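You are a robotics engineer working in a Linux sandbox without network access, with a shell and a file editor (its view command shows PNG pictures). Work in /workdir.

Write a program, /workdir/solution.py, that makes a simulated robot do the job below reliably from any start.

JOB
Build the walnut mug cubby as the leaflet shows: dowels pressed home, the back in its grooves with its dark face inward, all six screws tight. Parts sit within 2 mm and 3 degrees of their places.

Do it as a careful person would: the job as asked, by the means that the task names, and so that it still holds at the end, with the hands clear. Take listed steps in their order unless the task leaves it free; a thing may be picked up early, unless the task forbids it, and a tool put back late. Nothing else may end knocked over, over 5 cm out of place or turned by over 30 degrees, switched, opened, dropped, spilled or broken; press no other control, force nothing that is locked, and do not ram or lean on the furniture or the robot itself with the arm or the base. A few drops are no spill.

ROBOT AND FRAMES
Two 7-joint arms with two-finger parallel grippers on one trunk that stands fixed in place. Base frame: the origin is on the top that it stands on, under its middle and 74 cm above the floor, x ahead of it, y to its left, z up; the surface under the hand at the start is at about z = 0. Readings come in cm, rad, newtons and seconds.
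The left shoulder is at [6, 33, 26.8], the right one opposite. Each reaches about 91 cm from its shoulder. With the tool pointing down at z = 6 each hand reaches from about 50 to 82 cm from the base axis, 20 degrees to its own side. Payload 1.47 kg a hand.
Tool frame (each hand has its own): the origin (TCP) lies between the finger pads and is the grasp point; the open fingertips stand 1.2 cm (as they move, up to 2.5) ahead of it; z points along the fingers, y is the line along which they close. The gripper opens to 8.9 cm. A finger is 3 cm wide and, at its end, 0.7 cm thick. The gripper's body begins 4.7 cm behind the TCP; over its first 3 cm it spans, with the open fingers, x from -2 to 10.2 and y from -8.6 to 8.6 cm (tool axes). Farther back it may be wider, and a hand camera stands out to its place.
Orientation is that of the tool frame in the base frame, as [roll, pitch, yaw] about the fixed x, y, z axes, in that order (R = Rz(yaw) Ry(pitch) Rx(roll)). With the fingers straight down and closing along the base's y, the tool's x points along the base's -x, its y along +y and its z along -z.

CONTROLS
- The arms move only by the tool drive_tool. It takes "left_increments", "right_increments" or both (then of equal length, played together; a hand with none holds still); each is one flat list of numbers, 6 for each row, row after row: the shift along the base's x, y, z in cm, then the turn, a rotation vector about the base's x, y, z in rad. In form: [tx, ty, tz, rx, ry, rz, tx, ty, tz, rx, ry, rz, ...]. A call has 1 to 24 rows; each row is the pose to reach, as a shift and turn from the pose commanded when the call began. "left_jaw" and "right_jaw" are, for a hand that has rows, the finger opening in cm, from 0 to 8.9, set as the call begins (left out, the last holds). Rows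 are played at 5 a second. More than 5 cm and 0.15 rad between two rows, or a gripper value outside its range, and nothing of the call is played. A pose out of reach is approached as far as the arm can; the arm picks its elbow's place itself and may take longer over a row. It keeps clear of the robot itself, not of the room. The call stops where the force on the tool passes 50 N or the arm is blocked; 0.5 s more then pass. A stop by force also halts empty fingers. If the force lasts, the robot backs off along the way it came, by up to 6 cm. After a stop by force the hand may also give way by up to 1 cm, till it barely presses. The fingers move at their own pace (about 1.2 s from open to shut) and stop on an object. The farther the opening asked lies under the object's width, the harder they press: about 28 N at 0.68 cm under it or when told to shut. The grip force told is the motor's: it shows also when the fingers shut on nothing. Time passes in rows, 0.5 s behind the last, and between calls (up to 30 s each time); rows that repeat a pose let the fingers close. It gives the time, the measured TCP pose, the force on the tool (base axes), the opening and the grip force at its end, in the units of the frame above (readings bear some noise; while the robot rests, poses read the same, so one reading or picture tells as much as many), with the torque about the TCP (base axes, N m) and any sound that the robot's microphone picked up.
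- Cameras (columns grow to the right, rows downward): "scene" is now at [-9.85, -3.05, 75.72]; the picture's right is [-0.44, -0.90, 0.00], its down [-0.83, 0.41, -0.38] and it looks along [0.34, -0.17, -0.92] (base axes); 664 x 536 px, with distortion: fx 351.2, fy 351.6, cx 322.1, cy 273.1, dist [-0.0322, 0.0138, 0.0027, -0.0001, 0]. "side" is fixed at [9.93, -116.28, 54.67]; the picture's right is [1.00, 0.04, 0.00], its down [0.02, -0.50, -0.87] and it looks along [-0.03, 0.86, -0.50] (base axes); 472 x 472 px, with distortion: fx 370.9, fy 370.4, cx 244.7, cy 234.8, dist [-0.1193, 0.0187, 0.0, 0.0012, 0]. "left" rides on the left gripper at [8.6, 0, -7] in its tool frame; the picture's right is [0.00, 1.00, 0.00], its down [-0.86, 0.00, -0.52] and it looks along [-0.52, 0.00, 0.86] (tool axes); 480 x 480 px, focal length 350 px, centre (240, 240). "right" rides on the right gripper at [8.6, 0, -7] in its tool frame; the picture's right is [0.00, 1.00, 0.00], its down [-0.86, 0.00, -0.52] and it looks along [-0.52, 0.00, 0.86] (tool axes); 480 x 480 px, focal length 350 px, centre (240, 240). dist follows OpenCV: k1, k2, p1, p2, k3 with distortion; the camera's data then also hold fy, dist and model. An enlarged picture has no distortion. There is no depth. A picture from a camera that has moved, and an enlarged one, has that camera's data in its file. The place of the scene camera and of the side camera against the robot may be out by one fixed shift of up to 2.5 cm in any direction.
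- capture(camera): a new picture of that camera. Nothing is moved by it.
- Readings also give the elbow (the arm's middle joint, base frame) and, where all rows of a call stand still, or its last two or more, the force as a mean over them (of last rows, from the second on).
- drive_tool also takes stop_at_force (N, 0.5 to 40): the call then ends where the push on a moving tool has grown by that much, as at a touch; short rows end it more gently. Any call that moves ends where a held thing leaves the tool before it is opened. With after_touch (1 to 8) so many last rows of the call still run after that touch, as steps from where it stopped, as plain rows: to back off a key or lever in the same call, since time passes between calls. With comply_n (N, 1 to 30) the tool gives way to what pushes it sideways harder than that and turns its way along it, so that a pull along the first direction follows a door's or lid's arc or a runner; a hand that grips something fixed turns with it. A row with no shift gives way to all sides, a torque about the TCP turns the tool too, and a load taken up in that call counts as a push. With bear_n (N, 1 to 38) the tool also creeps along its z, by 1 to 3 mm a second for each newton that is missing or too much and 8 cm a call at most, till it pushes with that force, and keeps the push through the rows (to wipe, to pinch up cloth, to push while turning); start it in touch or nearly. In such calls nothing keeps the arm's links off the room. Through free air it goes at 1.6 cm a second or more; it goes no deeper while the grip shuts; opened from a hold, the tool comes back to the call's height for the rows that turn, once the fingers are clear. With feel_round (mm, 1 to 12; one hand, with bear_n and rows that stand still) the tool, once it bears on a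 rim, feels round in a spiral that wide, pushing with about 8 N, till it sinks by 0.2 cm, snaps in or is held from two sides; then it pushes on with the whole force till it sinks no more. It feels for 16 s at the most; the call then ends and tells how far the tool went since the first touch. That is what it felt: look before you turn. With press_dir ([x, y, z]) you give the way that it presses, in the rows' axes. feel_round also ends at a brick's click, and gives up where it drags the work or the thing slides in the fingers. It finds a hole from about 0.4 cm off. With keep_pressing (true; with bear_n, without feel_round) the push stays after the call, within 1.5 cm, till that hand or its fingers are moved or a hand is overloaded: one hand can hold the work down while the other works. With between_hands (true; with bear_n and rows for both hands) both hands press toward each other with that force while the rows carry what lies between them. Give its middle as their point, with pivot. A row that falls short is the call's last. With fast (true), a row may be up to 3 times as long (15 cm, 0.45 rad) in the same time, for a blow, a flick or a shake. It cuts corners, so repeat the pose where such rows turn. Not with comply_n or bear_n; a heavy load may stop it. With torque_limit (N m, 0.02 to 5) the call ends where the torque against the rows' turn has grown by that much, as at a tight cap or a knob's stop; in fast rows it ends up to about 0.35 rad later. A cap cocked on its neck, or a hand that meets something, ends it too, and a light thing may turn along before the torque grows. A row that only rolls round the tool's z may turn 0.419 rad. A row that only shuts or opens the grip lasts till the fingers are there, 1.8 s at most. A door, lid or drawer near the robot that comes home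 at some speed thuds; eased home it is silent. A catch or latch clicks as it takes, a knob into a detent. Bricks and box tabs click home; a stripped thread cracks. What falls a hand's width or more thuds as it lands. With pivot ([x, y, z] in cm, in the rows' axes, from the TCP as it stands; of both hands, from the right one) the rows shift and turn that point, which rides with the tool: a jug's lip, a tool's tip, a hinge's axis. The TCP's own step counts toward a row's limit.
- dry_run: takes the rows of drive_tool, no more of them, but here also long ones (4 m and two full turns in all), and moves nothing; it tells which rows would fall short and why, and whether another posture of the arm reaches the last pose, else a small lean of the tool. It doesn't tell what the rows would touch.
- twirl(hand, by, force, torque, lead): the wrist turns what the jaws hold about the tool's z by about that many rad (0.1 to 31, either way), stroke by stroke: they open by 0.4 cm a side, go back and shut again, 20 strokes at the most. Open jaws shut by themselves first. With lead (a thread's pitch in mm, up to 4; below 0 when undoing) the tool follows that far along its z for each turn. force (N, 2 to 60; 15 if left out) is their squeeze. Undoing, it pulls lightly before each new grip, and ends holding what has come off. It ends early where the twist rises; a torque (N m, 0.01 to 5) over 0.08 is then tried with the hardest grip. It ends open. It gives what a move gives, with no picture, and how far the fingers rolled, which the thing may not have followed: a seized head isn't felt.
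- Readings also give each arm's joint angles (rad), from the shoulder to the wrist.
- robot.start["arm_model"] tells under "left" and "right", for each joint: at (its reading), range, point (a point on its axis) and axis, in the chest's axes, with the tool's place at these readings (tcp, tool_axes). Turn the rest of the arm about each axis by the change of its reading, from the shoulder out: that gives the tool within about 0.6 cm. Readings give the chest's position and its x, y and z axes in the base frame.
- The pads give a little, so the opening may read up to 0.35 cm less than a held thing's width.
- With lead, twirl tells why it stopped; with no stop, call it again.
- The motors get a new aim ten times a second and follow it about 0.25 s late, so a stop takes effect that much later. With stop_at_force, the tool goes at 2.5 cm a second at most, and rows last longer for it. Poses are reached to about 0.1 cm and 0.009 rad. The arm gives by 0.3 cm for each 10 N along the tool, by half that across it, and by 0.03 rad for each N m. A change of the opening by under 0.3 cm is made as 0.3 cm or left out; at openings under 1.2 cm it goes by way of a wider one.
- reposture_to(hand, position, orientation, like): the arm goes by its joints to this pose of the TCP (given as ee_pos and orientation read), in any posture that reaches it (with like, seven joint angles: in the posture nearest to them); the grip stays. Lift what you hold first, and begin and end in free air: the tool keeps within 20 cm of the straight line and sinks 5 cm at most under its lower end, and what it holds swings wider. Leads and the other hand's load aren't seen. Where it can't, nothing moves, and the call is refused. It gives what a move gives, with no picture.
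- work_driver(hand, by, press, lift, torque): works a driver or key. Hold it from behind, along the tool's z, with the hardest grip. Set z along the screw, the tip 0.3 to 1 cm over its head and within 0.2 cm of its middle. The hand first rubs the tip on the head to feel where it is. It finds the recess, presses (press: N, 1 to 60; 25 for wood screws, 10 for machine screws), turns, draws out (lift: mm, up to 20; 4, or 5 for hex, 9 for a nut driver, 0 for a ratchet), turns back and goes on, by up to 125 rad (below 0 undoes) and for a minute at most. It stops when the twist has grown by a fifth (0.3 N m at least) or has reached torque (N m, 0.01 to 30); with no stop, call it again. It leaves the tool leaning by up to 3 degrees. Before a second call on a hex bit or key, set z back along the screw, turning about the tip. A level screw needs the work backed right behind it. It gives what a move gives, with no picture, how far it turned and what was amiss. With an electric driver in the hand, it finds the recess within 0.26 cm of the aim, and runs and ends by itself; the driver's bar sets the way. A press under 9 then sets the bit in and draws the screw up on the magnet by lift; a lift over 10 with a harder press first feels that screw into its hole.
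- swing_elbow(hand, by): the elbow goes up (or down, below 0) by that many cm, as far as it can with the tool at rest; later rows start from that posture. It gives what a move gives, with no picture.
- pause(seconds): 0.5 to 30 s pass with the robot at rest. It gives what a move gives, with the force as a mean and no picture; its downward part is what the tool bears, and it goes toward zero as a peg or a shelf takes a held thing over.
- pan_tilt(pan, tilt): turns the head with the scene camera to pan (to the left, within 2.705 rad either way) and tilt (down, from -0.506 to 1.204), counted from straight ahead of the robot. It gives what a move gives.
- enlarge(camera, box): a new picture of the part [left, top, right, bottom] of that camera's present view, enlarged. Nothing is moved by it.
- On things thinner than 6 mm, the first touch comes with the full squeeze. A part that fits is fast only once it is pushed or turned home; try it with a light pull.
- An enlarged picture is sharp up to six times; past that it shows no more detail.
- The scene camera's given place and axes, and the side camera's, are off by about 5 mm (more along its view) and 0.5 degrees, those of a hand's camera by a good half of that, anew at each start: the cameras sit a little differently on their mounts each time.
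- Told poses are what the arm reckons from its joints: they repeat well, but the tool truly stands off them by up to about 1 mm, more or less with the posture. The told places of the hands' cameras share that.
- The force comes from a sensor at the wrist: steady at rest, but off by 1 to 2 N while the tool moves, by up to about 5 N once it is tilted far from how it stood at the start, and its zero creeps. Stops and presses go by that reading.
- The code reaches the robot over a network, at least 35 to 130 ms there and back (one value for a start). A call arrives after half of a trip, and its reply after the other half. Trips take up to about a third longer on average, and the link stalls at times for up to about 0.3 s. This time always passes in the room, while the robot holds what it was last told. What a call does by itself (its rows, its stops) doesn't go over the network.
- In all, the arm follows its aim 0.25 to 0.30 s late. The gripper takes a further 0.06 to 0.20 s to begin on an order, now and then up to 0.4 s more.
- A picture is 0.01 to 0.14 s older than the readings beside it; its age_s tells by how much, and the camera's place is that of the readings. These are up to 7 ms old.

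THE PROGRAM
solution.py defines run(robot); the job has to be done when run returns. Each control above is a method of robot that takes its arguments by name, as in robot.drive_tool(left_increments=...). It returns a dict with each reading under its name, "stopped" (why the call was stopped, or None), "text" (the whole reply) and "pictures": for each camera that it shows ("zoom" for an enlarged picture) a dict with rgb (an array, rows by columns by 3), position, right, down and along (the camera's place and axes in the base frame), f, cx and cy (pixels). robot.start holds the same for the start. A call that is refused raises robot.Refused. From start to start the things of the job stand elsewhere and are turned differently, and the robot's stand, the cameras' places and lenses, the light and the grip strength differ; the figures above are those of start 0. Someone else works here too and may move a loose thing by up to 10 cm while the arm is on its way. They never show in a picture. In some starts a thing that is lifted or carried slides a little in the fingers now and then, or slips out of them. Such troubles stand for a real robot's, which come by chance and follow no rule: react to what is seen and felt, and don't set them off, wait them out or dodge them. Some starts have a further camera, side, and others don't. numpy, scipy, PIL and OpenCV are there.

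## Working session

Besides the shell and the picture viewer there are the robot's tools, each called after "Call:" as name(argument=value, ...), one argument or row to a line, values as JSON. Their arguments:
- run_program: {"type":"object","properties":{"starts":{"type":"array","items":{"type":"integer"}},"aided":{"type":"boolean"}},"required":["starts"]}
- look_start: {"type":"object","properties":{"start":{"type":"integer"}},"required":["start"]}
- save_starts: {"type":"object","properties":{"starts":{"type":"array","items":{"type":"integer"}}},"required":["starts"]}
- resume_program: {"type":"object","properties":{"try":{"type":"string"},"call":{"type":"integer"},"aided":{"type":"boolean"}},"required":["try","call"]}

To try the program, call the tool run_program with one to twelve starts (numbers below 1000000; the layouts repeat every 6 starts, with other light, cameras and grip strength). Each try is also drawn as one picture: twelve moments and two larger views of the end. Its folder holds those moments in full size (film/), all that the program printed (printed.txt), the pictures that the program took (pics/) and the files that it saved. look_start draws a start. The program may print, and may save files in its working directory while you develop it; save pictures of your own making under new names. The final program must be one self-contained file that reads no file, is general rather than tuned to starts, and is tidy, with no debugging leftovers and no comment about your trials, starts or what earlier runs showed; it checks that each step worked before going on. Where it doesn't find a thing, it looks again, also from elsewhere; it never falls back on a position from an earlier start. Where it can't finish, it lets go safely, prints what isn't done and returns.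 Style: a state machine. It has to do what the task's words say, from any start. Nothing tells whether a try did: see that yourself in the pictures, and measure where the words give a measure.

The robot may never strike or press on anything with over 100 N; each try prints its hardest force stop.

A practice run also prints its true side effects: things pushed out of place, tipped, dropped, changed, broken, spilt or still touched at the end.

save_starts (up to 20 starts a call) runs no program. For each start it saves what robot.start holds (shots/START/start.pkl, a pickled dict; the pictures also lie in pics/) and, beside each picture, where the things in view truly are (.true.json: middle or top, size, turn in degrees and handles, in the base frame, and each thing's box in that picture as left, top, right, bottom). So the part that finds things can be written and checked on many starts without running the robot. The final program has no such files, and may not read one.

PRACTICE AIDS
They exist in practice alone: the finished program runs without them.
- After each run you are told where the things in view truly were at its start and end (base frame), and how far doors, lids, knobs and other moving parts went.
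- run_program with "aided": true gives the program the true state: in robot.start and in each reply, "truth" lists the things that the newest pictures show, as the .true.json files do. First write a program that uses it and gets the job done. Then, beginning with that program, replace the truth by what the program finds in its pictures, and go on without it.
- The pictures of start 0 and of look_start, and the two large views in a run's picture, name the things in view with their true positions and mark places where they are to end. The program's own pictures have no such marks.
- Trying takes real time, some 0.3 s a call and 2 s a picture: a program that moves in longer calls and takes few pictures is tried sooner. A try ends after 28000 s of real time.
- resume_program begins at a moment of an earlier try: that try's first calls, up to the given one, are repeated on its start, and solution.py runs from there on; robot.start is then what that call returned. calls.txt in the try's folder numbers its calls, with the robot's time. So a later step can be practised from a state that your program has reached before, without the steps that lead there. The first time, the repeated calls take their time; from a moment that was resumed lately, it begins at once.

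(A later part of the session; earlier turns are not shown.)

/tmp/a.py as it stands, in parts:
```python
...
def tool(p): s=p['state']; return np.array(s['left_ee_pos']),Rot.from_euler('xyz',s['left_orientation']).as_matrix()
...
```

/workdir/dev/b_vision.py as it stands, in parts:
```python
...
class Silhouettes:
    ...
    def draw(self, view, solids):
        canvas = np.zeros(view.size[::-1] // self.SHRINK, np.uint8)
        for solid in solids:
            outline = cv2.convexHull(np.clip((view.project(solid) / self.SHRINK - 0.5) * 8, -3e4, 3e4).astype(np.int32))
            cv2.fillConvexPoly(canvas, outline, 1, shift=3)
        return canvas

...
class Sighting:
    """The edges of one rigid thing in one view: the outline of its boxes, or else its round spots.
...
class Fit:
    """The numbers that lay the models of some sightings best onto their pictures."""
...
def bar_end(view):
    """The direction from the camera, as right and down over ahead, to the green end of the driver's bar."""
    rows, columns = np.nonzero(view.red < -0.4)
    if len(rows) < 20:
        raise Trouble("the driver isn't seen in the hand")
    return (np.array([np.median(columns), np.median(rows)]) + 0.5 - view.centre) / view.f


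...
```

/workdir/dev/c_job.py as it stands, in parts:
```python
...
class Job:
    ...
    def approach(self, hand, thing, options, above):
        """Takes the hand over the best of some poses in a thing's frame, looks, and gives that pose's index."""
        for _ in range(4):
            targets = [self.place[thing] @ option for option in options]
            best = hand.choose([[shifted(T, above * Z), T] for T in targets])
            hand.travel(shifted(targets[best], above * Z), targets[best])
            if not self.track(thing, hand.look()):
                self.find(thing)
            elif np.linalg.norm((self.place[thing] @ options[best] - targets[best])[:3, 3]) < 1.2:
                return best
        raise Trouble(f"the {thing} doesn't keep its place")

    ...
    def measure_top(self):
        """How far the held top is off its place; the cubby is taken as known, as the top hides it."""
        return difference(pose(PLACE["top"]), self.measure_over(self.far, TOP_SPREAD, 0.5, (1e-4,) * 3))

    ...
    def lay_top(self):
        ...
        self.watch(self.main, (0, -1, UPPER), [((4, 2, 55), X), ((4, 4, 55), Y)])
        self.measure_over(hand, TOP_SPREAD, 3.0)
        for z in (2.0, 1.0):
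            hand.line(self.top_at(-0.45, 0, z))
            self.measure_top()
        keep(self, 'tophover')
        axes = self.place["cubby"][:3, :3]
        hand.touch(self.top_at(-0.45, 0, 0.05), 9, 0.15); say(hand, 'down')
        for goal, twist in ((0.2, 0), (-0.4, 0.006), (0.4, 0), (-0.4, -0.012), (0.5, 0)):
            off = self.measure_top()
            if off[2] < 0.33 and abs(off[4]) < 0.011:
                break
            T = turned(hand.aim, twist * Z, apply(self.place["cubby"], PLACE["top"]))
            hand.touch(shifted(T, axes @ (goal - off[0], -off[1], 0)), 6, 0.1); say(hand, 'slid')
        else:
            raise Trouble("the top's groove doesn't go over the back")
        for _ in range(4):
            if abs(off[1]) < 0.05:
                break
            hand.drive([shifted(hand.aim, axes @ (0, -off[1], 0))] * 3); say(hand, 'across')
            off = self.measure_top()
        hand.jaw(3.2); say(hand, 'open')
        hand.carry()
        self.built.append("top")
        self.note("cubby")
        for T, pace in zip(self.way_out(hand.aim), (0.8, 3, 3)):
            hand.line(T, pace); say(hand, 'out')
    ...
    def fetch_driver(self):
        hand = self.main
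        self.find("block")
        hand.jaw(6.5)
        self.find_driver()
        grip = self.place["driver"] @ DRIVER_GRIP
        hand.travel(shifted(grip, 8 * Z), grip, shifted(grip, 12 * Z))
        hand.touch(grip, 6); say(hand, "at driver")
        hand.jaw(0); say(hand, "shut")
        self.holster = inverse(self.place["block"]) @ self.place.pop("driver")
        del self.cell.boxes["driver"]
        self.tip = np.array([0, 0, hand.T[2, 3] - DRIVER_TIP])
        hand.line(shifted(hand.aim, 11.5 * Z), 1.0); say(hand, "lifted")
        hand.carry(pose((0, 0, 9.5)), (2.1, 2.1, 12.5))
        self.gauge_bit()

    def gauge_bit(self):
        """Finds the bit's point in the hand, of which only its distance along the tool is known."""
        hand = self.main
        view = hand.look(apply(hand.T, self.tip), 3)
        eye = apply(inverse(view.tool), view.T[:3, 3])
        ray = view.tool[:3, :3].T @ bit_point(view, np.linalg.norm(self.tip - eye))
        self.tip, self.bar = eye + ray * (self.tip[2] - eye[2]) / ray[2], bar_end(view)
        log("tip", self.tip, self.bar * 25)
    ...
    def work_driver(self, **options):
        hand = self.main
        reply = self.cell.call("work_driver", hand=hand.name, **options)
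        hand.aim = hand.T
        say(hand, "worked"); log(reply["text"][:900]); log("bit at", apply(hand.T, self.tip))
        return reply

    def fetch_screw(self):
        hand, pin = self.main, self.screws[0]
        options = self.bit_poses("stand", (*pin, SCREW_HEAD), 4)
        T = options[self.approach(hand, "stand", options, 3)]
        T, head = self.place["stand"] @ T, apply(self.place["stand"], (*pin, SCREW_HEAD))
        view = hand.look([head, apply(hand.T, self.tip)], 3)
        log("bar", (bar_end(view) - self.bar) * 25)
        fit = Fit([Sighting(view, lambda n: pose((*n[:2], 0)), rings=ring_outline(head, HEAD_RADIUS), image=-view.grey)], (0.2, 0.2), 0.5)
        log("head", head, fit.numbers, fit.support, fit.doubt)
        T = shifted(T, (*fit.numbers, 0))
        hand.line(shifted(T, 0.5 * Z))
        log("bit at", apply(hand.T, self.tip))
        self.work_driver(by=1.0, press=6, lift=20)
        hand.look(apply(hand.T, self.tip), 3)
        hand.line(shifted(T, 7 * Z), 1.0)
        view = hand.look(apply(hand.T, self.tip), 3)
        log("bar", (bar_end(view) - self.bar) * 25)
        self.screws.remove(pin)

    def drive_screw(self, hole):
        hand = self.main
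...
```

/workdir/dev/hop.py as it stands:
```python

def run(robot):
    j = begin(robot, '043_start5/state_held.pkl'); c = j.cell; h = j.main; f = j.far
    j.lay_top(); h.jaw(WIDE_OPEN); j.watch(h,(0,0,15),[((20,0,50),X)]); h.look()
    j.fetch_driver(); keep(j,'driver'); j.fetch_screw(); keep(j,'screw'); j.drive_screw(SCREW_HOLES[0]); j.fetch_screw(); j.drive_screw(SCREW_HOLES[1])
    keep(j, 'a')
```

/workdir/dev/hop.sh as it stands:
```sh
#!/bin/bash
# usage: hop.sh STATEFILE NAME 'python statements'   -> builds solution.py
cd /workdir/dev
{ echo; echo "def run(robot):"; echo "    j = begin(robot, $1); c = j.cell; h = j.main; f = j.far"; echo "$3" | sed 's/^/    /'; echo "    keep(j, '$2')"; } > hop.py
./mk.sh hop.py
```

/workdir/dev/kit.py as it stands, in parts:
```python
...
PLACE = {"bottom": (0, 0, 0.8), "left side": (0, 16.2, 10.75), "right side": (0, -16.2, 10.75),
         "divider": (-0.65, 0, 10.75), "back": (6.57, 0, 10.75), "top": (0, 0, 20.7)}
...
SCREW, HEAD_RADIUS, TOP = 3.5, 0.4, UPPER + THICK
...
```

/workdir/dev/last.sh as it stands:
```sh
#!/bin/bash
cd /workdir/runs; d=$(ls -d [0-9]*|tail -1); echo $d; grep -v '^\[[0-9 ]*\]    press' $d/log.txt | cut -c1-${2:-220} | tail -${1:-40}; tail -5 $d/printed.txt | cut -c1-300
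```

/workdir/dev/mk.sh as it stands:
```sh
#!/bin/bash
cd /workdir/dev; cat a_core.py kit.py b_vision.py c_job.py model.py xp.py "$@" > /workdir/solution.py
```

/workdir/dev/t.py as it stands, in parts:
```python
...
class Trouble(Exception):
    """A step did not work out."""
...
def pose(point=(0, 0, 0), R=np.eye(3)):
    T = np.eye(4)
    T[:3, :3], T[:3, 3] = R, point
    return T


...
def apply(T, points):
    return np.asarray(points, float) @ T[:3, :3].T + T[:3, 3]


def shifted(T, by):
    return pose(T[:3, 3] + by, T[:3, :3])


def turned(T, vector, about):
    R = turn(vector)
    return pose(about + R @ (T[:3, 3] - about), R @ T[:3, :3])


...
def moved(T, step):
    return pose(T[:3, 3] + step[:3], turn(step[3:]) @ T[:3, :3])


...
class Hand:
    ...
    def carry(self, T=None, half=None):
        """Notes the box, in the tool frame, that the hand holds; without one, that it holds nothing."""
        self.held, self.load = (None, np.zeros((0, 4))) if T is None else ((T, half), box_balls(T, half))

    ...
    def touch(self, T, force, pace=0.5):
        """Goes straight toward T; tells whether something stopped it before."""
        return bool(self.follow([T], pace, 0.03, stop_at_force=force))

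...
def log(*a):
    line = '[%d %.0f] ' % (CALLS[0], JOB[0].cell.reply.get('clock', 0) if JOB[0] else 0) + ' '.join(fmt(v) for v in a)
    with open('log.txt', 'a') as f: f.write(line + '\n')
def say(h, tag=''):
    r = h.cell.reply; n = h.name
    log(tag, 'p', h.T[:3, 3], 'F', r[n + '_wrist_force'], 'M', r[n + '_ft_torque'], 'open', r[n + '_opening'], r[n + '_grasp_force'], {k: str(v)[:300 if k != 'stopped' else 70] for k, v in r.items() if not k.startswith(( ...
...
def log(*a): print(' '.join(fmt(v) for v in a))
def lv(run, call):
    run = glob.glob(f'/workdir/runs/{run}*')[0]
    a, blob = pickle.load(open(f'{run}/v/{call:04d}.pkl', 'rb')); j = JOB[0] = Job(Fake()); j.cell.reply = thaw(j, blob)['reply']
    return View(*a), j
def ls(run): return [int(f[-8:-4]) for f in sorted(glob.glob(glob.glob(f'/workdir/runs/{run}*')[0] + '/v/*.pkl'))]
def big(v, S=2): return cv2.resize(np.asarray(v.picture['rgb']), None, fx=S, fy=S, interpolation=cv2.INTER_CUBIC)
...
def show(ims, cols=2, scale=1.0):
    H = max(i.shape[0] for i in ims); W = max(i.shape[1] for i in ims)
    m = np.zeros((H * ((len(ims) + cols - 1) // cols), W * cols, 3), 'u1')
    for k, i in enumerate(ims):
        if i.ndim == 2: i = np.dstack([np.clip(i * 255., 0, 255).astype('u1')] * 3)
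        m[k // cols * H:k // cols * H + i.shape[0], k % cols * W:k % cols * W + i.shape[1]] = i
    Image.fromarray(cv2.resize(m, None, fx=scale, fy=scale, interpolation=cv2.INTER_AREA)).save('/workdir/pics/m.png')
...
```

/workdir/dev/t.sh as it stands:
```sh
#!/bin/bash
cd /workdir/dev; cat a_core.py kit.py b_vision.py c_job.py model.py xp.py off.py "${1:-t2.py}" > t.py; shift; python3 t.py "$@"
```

```bash
cd /workdir/dev; ./last.sh 100 900 | grep -v 'via p\|out p' | sed 's/\(over.\{150\}\).*/\1/'
```

```text
049_start5
[787 1280] over [ 0.079 -0.    -0.372  0.017 -0.004  0.    -0.041 -0.044 -0.002] [1.   0.77] 174 (-2.72 -3.29 24.41 | -1.06 0.66 0.13) [0.115 0.092 0.106 0.011 0.009
[790 1283] over [ 0.045  0.044  0.021  0.008 -0.004  0.    -0.    -0.    -0.   ] [0.994 0.682] 22 (-0.45 -0.02 22.69 | -0.46 0.26 -0.39) [0.041 0.065 0.048 0.005 0.0
[793 1286] over [-0.007  0.019 -0.007 -0.     0.     0.004 -0.     0.    -0.   ] [0.981 0.182] 33 (-0.53 -0.04 21.76 | 0.12 0.26 0.14) [0.045 0.067 0.049 0.006 0.001
[793 1286] KEEP tophover
[794 1288] down p [20.58 15.19 20.77] F [ 0.6  2.  -0.6] M [-0.38 -0.41 -0.24] open 1.58 28 {}
[796 1289] over [-0.004 -0.011  0.021  0.002  0.002 -0.005 -0.     0.     0.   ] [1.    0.194] 31 (-0.46 0.00 21.10 | 0.06 -1.38 -0.00) [0.045 0.069 0.05  0.006 0.00
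[797 1291] slid p [20.82 15.14 20.71] F [ 1.4  3.  -2.3] M [-0.3  -0.18  0.08] open 1.58 28.3 {'stopped': 'stopped in row 6 (right hand): the force on the tool changed by as muc'}
[799 1292] over [ 0.028  0.022 -0.03  -0.004 -0.001  0.    -0.     0.     0.   ] [0.977 0.25 ] 12 (-0.29 -0.02 21.10 | 0.09 -1.64 0.22) [0.047 0.069 0.05  0.006 0.00
[800 1293] slid p [20.81 15.17 20.73] F [ 1.9  1.1 -0.6] M [-0.37 -0.37 -0.15] open 1.58 27.5 {}
[802 1294] over [ 0.005  0.007  0.031  0.003  0.    -0.002 -0.     0.     0.   ] [0.959 0.714] 21 (-0.27 0.02 21.11 | 0.02 -1.58 0.11) [0.041 0.068 0.049 0.006 0.001
[803 1296] slid p [21.09 15.08 20.69] F [ 1.4  3.1 -1.1] M [-0.55  0.14 -0.04] open 1.58 28.2 {'stopped': 'stopped in row 6 (right hand): the force on the tool changed by as muc'}
[805 1297] over [ 0.11  -0.04  -0.045  0.018 -0.008  0.021  0.     0.     0.   ] [0.994 0.   ] 0 (-0.09 -0.05 20.84 | -0.03 -0.09 0.04) [0.051 0.068 0.05  0.006 0.00
[806 1300] open p [20.98 15.14 20.57] F [ 0.5  2.3 -0.8] M [ 0.09 -0.1  -0.13] open 3.2 0.1 {}
[825 1327] track block [0.204 0.02  0.18 ] share 1 [1.] doubt [0.015 0.024 0.003]
[830 1331] driver [ 30.786 -14.293] [4.132 4.155] 0.15
[833 1337] at driver p [ 30.75 -14.31  19.23] F [ 0.9  0.  -1. ] M [-0.02  0.15 -0.01] open 6.47 0 {}
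[834 1339] shut p [ 30.75 -14.3   19.28] F [ 0.9  0.1 -0.5] M [-0.03  0.12 -0.01] open 4.19 27.7 {}
[835 1342] lifted p [ 30.76 -14.29  30.76] F [ 1.   0.1 -4.3] M [-0.04  0.15  0.  ] open 4.19 27.4 {}
[837 1343] bit 0.36 [ 0.005 -0.096]
[837 1343] tip [ 0.224 -0.031 18.68 ] [-0.447 -3.401]
[837 1343] KEEP driver
  File "solution.py", line 1018, in approach
    best = hand.choose([[shifted(T, above * Z), T] for T in targets])
  File "solution.py", line 337, in choose
    raise Trouble(f"the {self.name} hand can't reach its place")
<run_path>.Trouble: the left hand can't reach its place
```

```bash
cd /workdir/dev
python3 - <<'EOF'
s=open('c_job.py').read()
s=s.replace('''        hand.carry(pose((0, 0, 9.5)), (2.1, 2.1, 12.5))
        self.gauge_bit()
''','''        self.gauge_bit()
        self.carry_driver()

    def carry_driver(self, screw=0.0):
        hand = self.main
        hand.carry(pose((0, 0, self.tip[2] - 16.5)), (2.1, 2.1, 5.5))
        bit = [(*self.tip[:2], self.tip[2] - back, radius) for back, radius in ((9, 2.5), (6, 1), (4, 1), (2, 1), (0.5 - screw, 0.5))]
        hand.load = np.r_[hand.load, bit]
''')
s=s.replace('''        self.screws.remove(pin)
''','''        self.screws.remove(pin)
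        self.carry_driver(SCREW)
''')
s=s.replace('''        log("bar", (bar_end(view) - self.bar) * 25)
        self.filled.append(hole)
''','''        log("bar", (bar_end(view) - self.bar) * 25)
        self.filled.append(hole)
        self.carry_driver()
''')
open('c_job.py','w').write(s)
EOF
./hop.sh "'049_start5/state_driver.pkl'" a "j.carry_driver(); j.fetch_screw(); keep(j,'screw'); j.drive_screw(SCREW_HOLES[0]); j.fetch_screw(); j.drive_screw(SCREW_HOLES[1])"
```

```text
(no output)
```

Call:
resume_program(
  try="049_start5",
  call=837,
)

```text
start 5: the program crashed; ended at 1432 s after 41 calls; force stops 0; side effects: cubby drivers power is still touched; picture: runs/050_start5/film.png
truly, at the start (base frame, cm): cubby bottom middle [21.4, 25.7, 0.8], turned -96.0 degrees; cubby side middle [24.2, 73.5, 8.3], turned 17.0 degrees; cubby side middle [27.4, 63.0, 8.3], turned 17.0 degrees; cubby divider middle [25.8, 68.2, 7.7], turned 17.0 degrees; cubby back middle [28.9, 57.9, 10.5], turned 17.0 degrees; cubby top middle [22.5, 79.3, 8.3], turned 17.0 degrees; wooden dowel middle [11.6, -2.9, 3.0], turned -82.0 degrees; wooden dowel middle [12.0, -5.9, 3.0], turned -82.0 degrees; wooden dowel middle [13.3, -14.8, 3.0], turned -82.0 degrees; wooden dowel middle [13.8, -17.8, 3.0], turned -82.0 degrees; wooden dowel middle [15.4, -8.4, 3.0], turned -82.0 degrees; wooden dowel middle [15.9, -11.4, 3.0], turned -82.0 degrees; cross screwdriver middle [31.0, -5.9, 10.1], turned -90.0 degrees; electric cross screwdriver middle [30.9, -14.3, 15.9], turned -90.0 degrees; way bar (green end pushed in: it drives in; red: o middle [30.4, -14.3, 10.8], slid to 0.5 (shut -0.5, open 0.5); board holder middle [25.6, 68.7, 2.0], turned -73.0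 degrees
truly, at the end (base frame, cm): cubby bottom middle [28.1, 24.1, 0.8], turned -91.0 degrees; cubby side middle [28.4, 40.3, 10.8], turned -161.0 degrees; cubby side middle [27.7, 7.9, 10.8], turned -73.0 degrees; cubby divider middle [27.4, 24.1, 10.8], turned -138.0 degrees; cubby back middle [34.6, 23.9, 10.7], turned -91.0 degrees; cubby top middle [27.4, 23.9, 20.9], turned -86.0 degrees; wood screw middle [12.4, -8.8, 2.3], turned -82.0 degrees; wood screw middle [12.9, -11.8, 2.3], turned -82.0 degrees; wood screw middle [14.5, -2.4, 2.3], turned -82.0 degrees; wood screw middle [15.0, -5.4, 2.3], turned -82.0 degrees; wood screw middle [16.3, -14.2, 2.3], turned -82.0 degrees; wood screw middle [38.4, 20.5, 22.9], turned -29.0 degrees; electric cross screwdriver middle [32.3, 18.2, 38.4], turned -90.0 degrees; way bar (green end pushed in: it drives in; red: o middle [33.6, 18.9, 33.6], slid to 0.5 (shut -0.5, open 0.5); electric cross screwdriver shaft middle [36.0, 19.6, 28.8], turned to -1107.6 degrees (shut 0.0, open 360.0); cross screwdriver middle [31.1, -5.9, 10.1], turned -90.0 degrees
truly, parts that move: way bar (green end pushed in: it drives in; red: o slides from -5 (shut) to 5 (open) mm: 5 at the start, 5 to 5 on the way, 5 at the end; electric cross screwdriver shaft turns from 0 (shut) to 360 (open) degrees: -0 at the start, -1107.8 to 0.3 on the way, -1107.6 at the end
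Traceback (most recent call last):
  File "solution.py", line 1606, in run
    j.carry_driver(); j.fetch_screw(); keep(j,'screw'); j.drive_screw(SCREW_HOLES[0]); j.fetch_screw(); j.drive_screw(SCREW_HOLES[1])
                                                        ~~~~~~~~~~~~~^^^^^^^^^^^^^^^^
  File "solution.py", line 1514, in drive_screw
    T = options[self.approach(hand, "cubby", options, 4)]
                ~~~~~~~~~~~~~^^^^^^^^^^^^^^^^^^^^^^^^^^^
  File "solution.py", line 1021, in approach
    self.find(thing)
    ~~~~~~~~~^^^^^^^
  File "solution.py", line 1012, in find
    raise Trouble(f"the {thing} is not to be seen")
<run_path>.Trouble: the cubby is not to be seen
```

```bash
cd /workdir/dev; ./last.sh 100 900 | grep -v 'via p\|out p' | sed 's/\(over.\{150\}\).*/\1/'
```

```text
050_start5
[841 1352] track stand [-0.06   0.014  0.032] share 1 [1.] doubt [0.038 0.028 0.006]
[843 1353] bar [-0.012 -0.079]
[843 1353] head [ 16.685 -17.283   3.95 ] [0.077 0.073] 1 [0.021 0.021]
[844 1354] bit at [ 16.745 -17.185   4.45 ]
[845 1391] worked p [ 16.7  -17.24  24.38] F [ 1.2  0.2 -4.1] M [-0.04  0.18 -0.01] open 4.19 27.4 {}
[845 1391] clock: 1391.0
left_ee_pos: [16.7, -17.24, 24.38]
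left_orientation: [-3.14, 0.012, -1.422]
left_wrist_force: [1.2, 0.2, -4.1]
left_mean force: [1.17, 0.27, -4.1]
left_ft_torque: [-0.04, 0.18, -0.01]
left_opening: 4.19
left_grasp_force: 27.4
left_joint angles: [0.578, 0.213, 0.855, 1.813, -0.173, 1.204, 0.066]
left_elbow: [11.79, 24.5, 54.7]
right_ee_pos: [29.98, -40.95, 47.98]
right_orientation: [3.136, 0.0, -0.004]
right_wrist_force: [-0.2, 0.7, 0.3]
right_mean force: [-0.23, 0.72, 0.23]
right_ft_torque: [-0.12, -0.04, 0.0]
right_opening: 3.2
right_grasp_force: 0.0
right_joint angles: [-0.304, -0.597, -0.005, 1.831, -0.009, 1.906, -0.309]
right_elbow: [-5.6, -29.4, 54.0]
chest position: [0.0, 0.01, 26.8]
chest axes: [[1.0, 0.0, 0.0], [0.0, 1.0, 0.0], [0.0, 0.0, 1.0]]
head pan, tilt: [0.717, 1.009]
stops so far: 1, the hardest at 52 N
turned: 0.0
[845 1391] bit at [ 16.76  -17.231   5.699]
[850 1395] bar [ 0.036 -0.036]
[850 1395] KEEP screw
[857 1406] track cubby [ 0.092  0.001 -0.113] share 0.41 [0.519 0.   ] doubt [0.027 0.037 0.004]
[864 1415] track cubby [-0.346 -0.381  4.447] share 0.417 [0.358 0.469] doubt [0.031 0.018 0.002]
[864 1415] search cubby (27.51 23.85 0.00 | 3.85) 0.677
[871 1423] track cubby [-0.016 -0.394  0.054] share 0.501 [0.575 0.   ] doubt [0.026 0.028 0.001]
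[871 1423] search cubby (28.01 24.10 0.00 | 0.00) 0.673
[878 1432] track cubby [ 0.337 -0.105  1.484] share 0.482 [0.46  0.312] doubt [0.022 0.023 0.001]
[878 1432] search cubby (28.26 23.85 0.00 | 0.77) 0.753
[878 1432] track cubby [-0.259  0.062  0.845] share 0.448 [0.43  0.281] doubt [0.021 0.02  0.001]
    self.find(thing)
    ~~~~~~~~~^^^^^^^
  File "solution.py", line 1012, in find
    raise Trouble(f"the {thing} is not to be seen")
<run_path>.Trouble: the cubby is not to be seen
```

```bash
cd /workdir/dev; cat > t2.py <<'EOF'
print(ls('050')); show([big(lv('050',c)[0],1) for c in (843,847,850)],3)
EOF
./t.sh t2.py
./hop.sh "'043_start5/state_held.pkl'" a "j.lay_top(); h.jaw(WIDE_OPEN); j.watch(h,(0,0,15),[((20,0,50),X)]); h.look()
j.fetch_driver(); keep(j,'driver'); j.fetch_screw(); keep(j,'screw'); j.drive_screw(SCREW_HOLES[0]); j.fetch_screw(); j.drive_screw(SCREW_HOLES[1])"
sed -i 's/say(hand, "worked"); log(reply\["text"\]\[:900\])/say(hand, "worked"); log(reply["text"].split("head pan")[-1][20:].replace("\\n", " | "))/' c_job.py; ./mk.sh hop.py
```

```text
[841, 843, 847, 850, 857, 864, 871, 878]
```

View /workdir/pics/m.png

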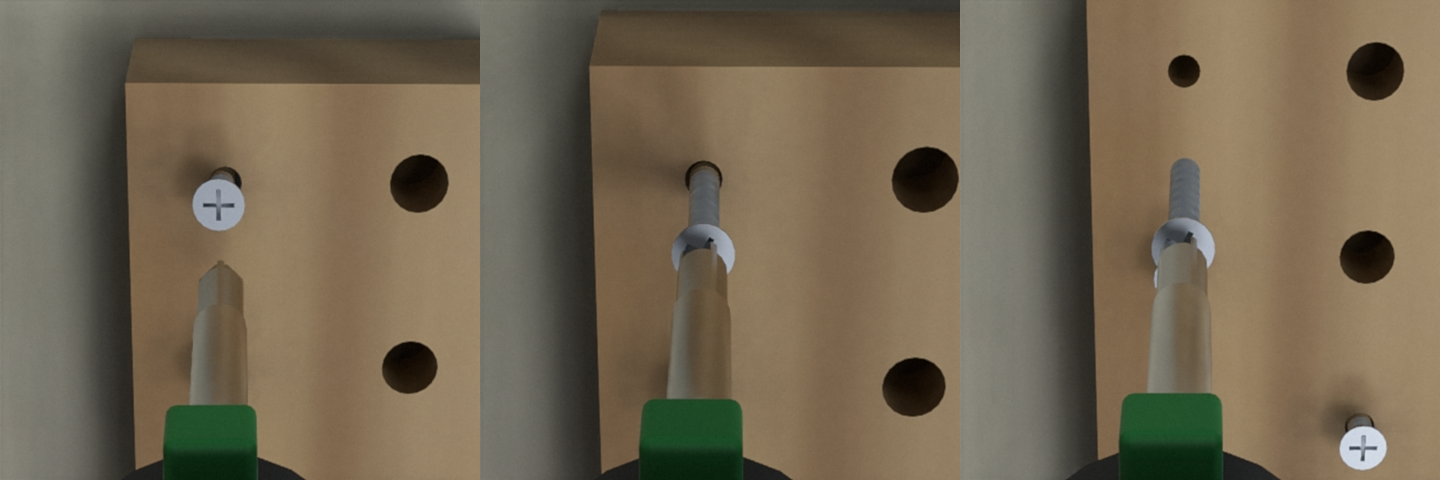

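Call:
resume_program(
  try="043_start5",
  call=771,
)

```text
start 5: the program crashed; ended at 1305 s after 40 calls; force stops 0; side effects: mug cubby top is still touched; picture: runs/051_start5/film.png
truly, at the start (base frame, cm): cubby bottom middle [21.4, 25.7, 0.8], turned -96.0 degrees; cubby side middle [24.2, 73.5, 8.3], turned 17.0 degrees; cubby side middle [27.4, 63.0, 8.3], turned 17.0 degrees; cubby divider middle [25.8, 68.2, 7.7], turned 17.0 degrees; cubby back middle [28.9, 57.9, 10.5], turned 17.0 degrees; cubby top middle [22.5, 79.3, 8.3], turned 17.0 degrees; wooden dowel middle [11.6, -2.9, 3.0], turned -82.0 degrees; wooden dowel middle [12.0, -5.9, 3.0], turned -82.0 degrees; wooden dowel middle [13.3, -14.8, 3.0], turned -82.0 degrees; wooden dowel middle [13.8, -17.8, 3.0], turned -82.0 degrees; wooden dowel middle [15.4, -8.4, 3.0], turned -82.0 degrees; wooden dowel middle [15.9, -11.4, 3.0], turned -82.0 degrees; cross screwdriver middle [31.0, -5.9, 10.1], turned -90.0 degrees; electric cross screwdriver middle [30.9, -14.3, 15.9], turned -90.0 degrees; way bar (green end pushed in: it drives in; red: o middle [30.4, -14.3, 10.8], slid to 0.5 (shut -0.5, open 0.5); board holder middle [25.6, 68.7, 2.0], turned -73.0 degrees
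truly, at the end (base frame, cm): cubby bottom middle [28.0, 24.1, 0.8], turned -91.0 degrees; cubby side middle [28.4, 40.3, 10.8], turned 163.0 degrees; cubby side middle [27.7, 7.9, 10.8], turned 176.0 degrees; cubby divider middle [27.4, 24.1, 10.8], turned -166.0 degrees; cubby back middle [34.6, 23.9, 10.7], turned -91.0 degrees; cubby top middle [27.9, 24.2, 20.9], turned -91.0 degrees; cross screwdriver middle [31.0, -5.9, 10.1], turned -90.0 degrees; electric cross screwdriver middle [30.9, -14.3, 15.9], turned -90.0 degrees; tool block middle [31.0, -10.0, 3.5], turned -90.0 degrees; way bar (green end pushed in: it drives in; red: o middle [30.4, -14.3, 10.8], slid to 0.5 (shut -0.5, open 0.5); screw stand middle [14.1, -10.1, 1.6], turned -82.0 degrees; electric cross screwdriver shaft middle [31.0, -14.3, 5.5], turned to -0.0 degrees (shut 0.0, open 360.0); leaflet middle [54.7, 22.4, 13.3], turned -106.0 degrees
truly, parts that move: way bar (green end pushed in: it drives in; red: o slides from -5 (shut) to 5 (open) mm: 5 at the start, 5 to 5 on the way, 5 at the end; electric cross screwdriver shaft turns from 0 (shut) to 360 (open) degrees: -0 at the start, -0 to -0 on the way, -0 at the end
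Traceback (most recent call last):
  File "solution.py", line 1606, in run
    j.lay_top(); h.jaw(WIDE_OPEN); j.watch(h,(0,0,15),[((20,0,50),X)]); h.look()
    ~~~~~~~~~^^
  File "solution.py", line 1413, in lay_top
    raise Trouble("the top's groove doesn't go over the back")
<run_path>.Trouble: the top's groove doesn't go over the back
```

```bash
cd /workdir/dev; ./last.sh 100 700 | grep -v 'via p\|out p' | sed 's/\(over.\{110\}\).*/\1/' | tail -42
```

```text
051_start5
[787 1281] over [ 0.073  0.    -0.325  0.016 -0.006  0.    -0.014 -0.002 -0.001] [1.    0.775] 173 (-2.71 -3.22 24.41 | -0.79
[791 1284] over [ 0.02   0.064  0.056  0.006 -0.004  0.002 -0.     0.     0.   ] [0.975 0.5  ] 24 (-0.51 0.11 22.71 | -0.25 0
[795 1288] over [ 0.043  0.029 -0.065  0.001  0.002 -0.    -0.    -0.    -0.   ] [0.975 0.167] 24 (-0.47 0.06 21.77 | 0.19 -0
[795 1288] KEEP tophover
[796 1290] down p [20.71 15.29 20.75] F [ 0.6  2.  -0.5] M [-0.44 -0.43 -0.24] open 1.58 28.2 {}
[798 1291] over [-0.016 -0.028  0.054 -0.001  0.002 -0.005 -0.     0.     0.   ] [1.   0.52] 25 (-0.34 0.12 21.13 | 0.06 -1.6
[799 1293] slid p [20.98 15.2  20.68] F [ 0.7  1.7 -0.6] M [-0.41 -0.34 -0.28] open 1.58 27.7 {'stopped': 'stopped in row 5 (right hand): the force on the tool changed by as muc'}
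[801 1294] over [ 0.072 -0.006 -0.07   0.001  0.    -0.001  0.     0.     0.   ] [0.994 0.   ] 0 (-0.20 0.04 21.09 | 0.09 -1.
[802 1296] slid p [20.72 15.16 20.68] F [2.2 1.9 0.6] M [-0.66 -0.53 -0.18] open 1.58 28.3 {}
[804 1297] over [-0.087  0.     0.019 -0.004  0.001  0.001 -0.     0.    -0.   ] [0.988 0.59 ] 39 (-0.45 0.02 21.11 | 0.27 -1
[805 1299] slid p [21.08 15.11 20.67] F [ 1.   2.6 -0.1] M [-0.44 -0.22 -0.1 ] open 1.58 27.8 {'stopped': 'stopped in row 7 (right hand): the force on the tool changed by as muc'}
[807 1300] over [ 0.092  0.002 -0.059 -0.002 -0.003  0.004 -0.     0.     0.   ] [0.971 0.214] 14 (-0.21 -0.01 21.14 | 0.53 -
[808 1302] slid p [20.85 15.22 20.66] F [3.2 1.5 1.8] M [-0.47 -0.42 -0.03] open 1.58 27.8 {}
[810 1303] over [-0.073  0.012  0.06   0.003  0.003 -0.006 -0.     0.     0.   ] [0.994 0.64 ] 25 (-0.28 0.05 21.10 | 0.18 -1
[811 1305] slid p [21.03 15.18 20.67] F [1.8 2.8 1.1] M [-0.55 -0.12 -0.07] open 1.58 27.8 {'stopped': 'stopped in row 7 (right hand): the force on the tool changed by as muc'}
    j.lay_top(); h.jaw(WIDE_OPEN); j.watch(h,(0,0,15),[((20,0,50),X)]); h.look()
    ~~~~~~~~~^^
  File "solution.py", line 1413, in lay_top
    raise Trouble("the top's groove doesn't go over the back")
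<run_path>.Trouble: the top's groove doesn't go over the back
```

```bash
cd /workdir/dev; python3 - <<'EOF'
s=open('c_job.py').read()
old=s[s.index("        for goal, twist in ((0.2, 0)"):s.index("        for _ in range(4):\n            if abs(off[1]) < 0.05")]
new='''        off = self.measure_top()
        for goal, twist in ((0.2, 0), (-0.35, 0), (0.3, 0.004), (-0.4, -0.004), (0.45, 0), (-0.5, 0.008), (0.5, -0.008), (-0.5, 0)):
            T = turned(hand.aim, (twist - off[5]) * Z, apply(self.place["cubby"], PLACE["top"]))
            hand.touch(shifted(T, axes @ (goal - off[0], -off[1], 0)), 11, 0.1); say(hand, 'slid')
            off = self.measure_top()
            if off[2] < 0.3 and abs(off[4]) < 0.011:
                break
        else:
            raise Trouble("the top's groove doesn't go over the back")
'''
s=s.replace(old,new)
open('c_job.py','w').write(s)
EOF
./mk.sh hop.py
```

```text
(no output)
```

Call:
resume_program(
  try="043_start5",
  call=771,
)

```text
start 5: the program ran to its end; ended at 1529 s after 117 calls; force stops 0; side effects: cubby drivers power is still touched; picture: runs/052_start5/film.png
truly, at the start (base frame, cm): cubby bottom middle [21.4, 25.7, 0.8], turned -96.0 degrees; cubby side middle [24.2, 73.5, 8.3], turned 17.0 degrees; cubby side middle [27.4, 63.0, 8.3], turned 17.0 degrees; cubby divider middle [25.8, 68.2, 7.7], turned 17.0 degrees; cubby back middle [28.9, 57.9, 10.5], turned 17.0 degrees; cubby top middle [22.5, 79.3, 8.3], turned 17.0 degrees; wooden dowel middle [11.6, -2.9, 3.0], turned -82.0 degrees; wooden dowel middle [12.0, -5.9, 3.0], turned -82.0 degrees; wooden dowel middle [13.3, -14.8, 3.0], turned -82.0 degrees; wooden dowel middle [13.8, -17.8, 3.0], turned -82.0 degrees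; wooden dowel middle [15.4, -8.4, 3.0], turned -82.0 degrees; wooden dowel middle [15.9, -11.4, 3.0], turned -82.0 degrees; cross screwdriver middle [31.0, -5.9, 10.1], turned -90.0 degrees; electric cross screwdriver middle [30.9, -14.3, 15.9], turned -90.0 degrees; way bar (green end pushed in: it drives in; red: o middle [30.4, -14.3, 10.8], slid to 0.5 (shut -0.5, open 0.5); board holder middle [25.6, 68.7, 2.0], turned -73.0 degrees
truly, at the end (base frame, cm): cubby bottom middle [28.0, 24.1, 0.8], turned -91.0 degrees; cubby side middle [28.4, 40.3, 10.8], turned -96.0 degrees; cubby side middle [27.7, 7.9, 10.8], turned -136.0 degrees; cubby divider middle [27.4, 24.1, 10.8], turned 162.0 degrees; cubby back middle [34.6, 23.9, 10.7], turned -91.0 degrees; cubby top middle [28.1, 24.1, 20.7], turned -91.0 degrees; wood screw middle [31.9, 40.2, 19.7], turned 23.0 degrees; electric cross screwdriver middle [31.8, 40.3, 41.6], turned -91.0 degrees; way bar (green end pushed in: it drives in; red: o middle [31.2, 40.3, 36.5], slid to 0.5 (shut -0.5, open 0.5); electric cross screwdriver shaft middle [31.6, 40.2, 31.2], turned to -7905.0 degrees (shut 0.0, open 360.0)
truly, parts that move: way bar (green end pushed in: it drives in; red: o slides from -5 (shut) to 5 (open) mm: 5 at the start, 5 to 5 on the way, 5 at the end; electric cross screwdriver shaft turns from 0 (shut) to 360 (open) degrees: -0 at the start, -7905 to -0 on the way, -7905 at the end
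```

```bash
cd /workdir/dev; ./last.sh 100 700 | grep -v 'via p\|out p' | sed 's/over \[[^]]*\]\(.\{70\}\).*/over\1/' | tail -42
```

```text
[796 1290] over [0.982 0.16 ] 25 (-0.41 0.01 21.13 | 0.11 -1.59 -0.03) [0.046 0.069 0
[797 1292] slid p [21.15 15.17 20.72] F [-0.5  3.9 -1.1] M [-0.21  0.07 -0.18] open 1.58 28.1 {}
[799 1293] over [1. 0.] 0 (0.11 -0.01 20.86 | -0.05 -0.09 -0.00) [0.051 0.068 0.05  0
[800 1296] open p [21.22 15.16 20.65] F [ 0.7  2.5 -0.4] M [ 0.05 -0.06 -0.13] open 3.2 0 {}
[818 1320] track block [0.188 0.065 0.114] share 1 [1.] doubt [0.014 0.025 0.003]
[823 1324] driver [ 30.782 -14.254] [4.103 4.128] 0.214
[826 1331] at driver p [ 30.76 -14.3   19.29] F [ 0.9  0.  -0.8] M [0.   0.13 0.01] open 6.47 0 {}
[827 1333] shut p [ 30.76 -14.31  19.31] F [ 0.8  0.1 -0.6] M [-0.02  0.15 -0.01] open 4.19 27.9 {}
[828 1336] lifted p [ 30.78 -14.25  30.78] F [ 0.9  0.2 -4.3] M [-0.05  0.13 -0.01] open 4.19 27.5 {}
[830 1337] bit 0.353 [ 0.005 -0.096]
[830 1337] tip [ 0.227  0.006 18.71 ] [-0.411 -3.413]
[830 1337] KEEP driver
[834 1342] track stand [-0.026 -0.006  0.039] share 1 [1.] doubt [0.039 0.027 0.006]
[836 1343] bar [ 0.002 -0.054]
[836 1343] head [ 16.721 -17.297   3.95 ] [0.077 0.072] 1 [0.021 0.021]
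[837 1344] bit at [ 16.786 -17.237   4.53 ]
[838 1381] worked p [ 16.74 -17.33  24.42] F [ 0.9  0.1 -4.1] M [-0.03  0.16 -0.01] open 4.19 27.6 {}
[838 1381] 9] | stops so far: 1, the hardest at 52 N | turned: 0.0
[838 1381] bit at [ 16.801 -17.324   5.709]
[843 1385] bar [ 0.    -0.012]
[843 1385] KEEP screw
[850 1397] track cubby [ 0.221 -0.033 -0.08 ] share 0.809 [0.793 0.637] doubt [0.012 0.014 0.001]
[853 1400] bar [ 0.    -0.048] bit at [23.826 40.397 25.281]
[854 1429] worked p [23.54 40.4  40.08] F [ 1.8  0.1 -3.7] M [-0.01  0.16 -0.01] open 4.19 26.9 {'stopped': 'the driver has come to a stand: the screw is home, or wants a harder p'}
[854 1429] 9] | stops so far: 1, the hardest at 52 N | turned: 0.0 | stopped: the driver has come to a stand: the screw is home, or wants a harder push
[854 1429] bit at [23.713 40.47  21.37 ]
[857 1432] bar [-0.031 -0.03 ]
[863 1443] track stand [0.086 0.068 0.184] share 0.986 [0.986] doubt [0.015 0.029 0.003]
[865 1444] bar [-0.02  -0.217]
[865 1444] head [14.554 -2.381  3.95 ] [-0.008  0.021] 1 [0.021 0.021]
[866 1445] bit at [14.559 -2.309  4.49 ]
[867 1474] worked p [14.59 -2.44 24.86] F [ 1.2  0.  -4.1] M [-0.01  0.2  -0.03] open 4.19 27.8 {}
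[867 1474] 9] | stops so far: 1, the hardest at 52 N | turned: 0.0
[867 1474] bit at [14.56  -2.485  6.149]
[874 1480] bar [ 0.    -0.203]
[881 1491] track cubby [-0.092  0.029  0.343] share 0.816 [0.77  0.938] doubt [0.013 0.015 0.001]
[884 1493] bar [ 0.    -0.214] bit at [31.922 40.261 25.231]
[885 1527] worked p [31.83 40.23 40.7 ] F [ 1.3  0.4 -4. ] M [-0.08  0.2  -0.01] open 4.19 27.7 {'stopped': 'the bit climbs out: the screw is home, or wants a harder push'}
[885 1527] 9] | stops so far: 1, the hardest at 52 N | turned: 0.0 | stopped: the bit climbs out: the screw is home, or wants a harder push
[885 1527] bit at [32.226 40.236 21.993]
[888 1529] bar [ 0.012 -0.162]
[888 1529] KEEP a
```

```bash
cd /workdir/dev
cat > t2.py <<'EOF'
print(ls('052'))
def fit(v,L,w,r,T0=np.eye(4)):
    v.fingers=[]
    s=Sighting(v,lambda n: v.tool@moved(np.eye(4),n[:6])@T0,[(pose((0,0,-3.3+L/2)),(w,w,L/2))],image=-100*v.yellow,rounding=r)
    f=Fit([s],(.4,.1,1,.01,.06,.01),1.5); return s,f
V={c:lv('052',c)[0] for c in (834,850,863,881)}
for L,w,r in ((11,2.1,.6),(10.5,2.1,.6),(10,2.1,.6),(9.8,2.1,.6),(9.5,2.1,.6),(10,2.1,.5),(10,2.1,.7)):
    print(L,w,r)
    for c,v in V.items():
        s,f=fit(v,L,w,r); print('  ',c,f.solution,round(f.support,2),'tip',apply(moved(np.eye(4),f.numbers),(0,0,18.7)))
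show(draw([s],f.solution,2)+[big(lv('052',857)[0]),big(lv('052',888)[0])],3,.5)
EOF
./t.sh t2.py
```

```text
[787, 790, 793, 796, 799, 805, 814, 818, 823, 830, 834, 836, 840, 843, 850, 853, 857, 863, 865, 869, 874, 881, 884, 888]
11 2.1 0.6
   834 [ 0.147 -0.037 -0.006 -0.002 -0.038 -0.     0.078] 0.91 tip [-0.572  0.003 18.68 ]
   850 [ 0.13  -0.044 -0.001 -0.001 -0.039 -0.     0.064] 0.85 tip [-0.604 -0.017 18.685]
   863 [ 0.117 -0.042  0.482 -0.    -0.043  0.002  0.091] 0.92 tip [-0.69  -0.042 19.164]
   881 [ 0.127 -0.036  0.465 -0.003 -0.043 -0.     0.056] 0.9 tip [-0.683  0.016 19.147]
10.5 2.1 0.6
   834 [ 0.194 -0.056 -0.006  0.006 -0.011 -0.     0.03 ] 0.77 tip [-0.003 -0.169 18.693]
   850 [ 0.183 -0.061 -0.007  0.007 -0.011 -0.     0.029] 0.75 tip [-0.027 -0.184 18.691]
   863 [ 0.181 -0.017  0.487 -0.009 -0.02   0.001  0.033] 0.74 tip [-0.186  0.159 19.182]
   881 [ 0.187 -0.053  0.455  0.005 -0.017 -0.001  0.026] 0.79 tip [-0.136 -0.141 19.152]
10 2.1 0.6
   834 [ 0.255 -0.037 -0.003 -0.001  0.02  -0.     0.009] 0.62 tip [ 0.629 -0.014 18.693]
   850 [ 0.241 -0.043 -0.005 -0.001  0.02  -0.     0.007] 0.59 tip [ 0.612 -0.027 18.692]
   863 [ 0.243 -0.032  0.491 -0.001  0.009  0.     0.009] 0.51 tip [ 0.409 -0.02  19.19 ]
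   881 [ 0.244 -0.043  0.446  0.002  0.012  0.     0.017] 0.57 tip [ 0.472 -0.084 19.145]
9.8 2.1 0.6
   834 [ 0.274 -0.035  0.005 -0.002  0.034 -0.     0.012] 0.64 tip [ 0.918 -0.005 18.694]
   850 [ 0.259 -0.042  0.    -0.001  0.035 -0.001  0.011] 0.61 tip [ 0.907 -0.022 18.689]
   863 [ 0.263 -0.03   0.496 -0.001  0.022 -0.     0.01 ] 0.53 tip [ 0.679 -0.019 19.192]
   881 [ 0.264 -0.038  0.446  0.001  0.026 -0.     0.012] 0.59 tip [ 0.751 -0.051 19.139]
9.5 2.1 0.6
   834 [ 0.112 -0.039 -0.032 -0.002 -0.054  0.     0.005] 0.76 tip [-0.904 -0.003 18.64 ]
   850 [ 0.104 -0.048 -0.049 -0.001 -0.054  0.     0.005] 0.74 tip [-0.897 -0.029 18.625]
   863 [ 0.077 -0.044  0.47   0.    -0.058  0.002  0.01 ] 0.78 tip [-1.01  -0.046 19.138]
   881 [ 0.104 -0.037  0.46  -0.002 -0.055 -0.     0.013] 0.78 tip [-0.925  0.006 19.131]
10 2.1 0.5
   834 [ 0.172 -0.037  0.08  -0.001  0.021 -0.     0.014] 0.61 tip [ 0.564 -0.01  18.776]
   850 [ 0.158 -0.044  0.075 -0.001  0.021 -0.     0.012] 0.58 tip [ 0.551 -0.027 18.771]
   863 [ 0.16  -0.031  0.577 -0.001  0.01  -0.001  0.014] 0.53 tip [ 0.349 -0.017 19.277]
   881 [ 0.162 -0.042  0.529  0.002  0.013  0.     0.019] 0.59 tip [ 0.411 -0.078 19.227]
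10 2.1 0.7
   834 [ 0.34  -0.036 -0.083 -0.002  0.018 -0.     0.003] 0.64 tip [ 0.682 -0.005 18.613]
   850 [ 0.326 -0.042 -0.082 -0.001  0.018 -0.001  0.002] 0.62 tip [ 0.665 -0.03  18.614]
   863 [ 0.328 -0.032  0.397 -0.001  0.008  0.001  0.003] 0.58 tip [ 0.474 -0.017 19.097]
   881 [ 0.33  -0.041  0.362  0.002  0.01   0.     0.009] 0.59 tip [ 0.519 -0.069 19.061]
```

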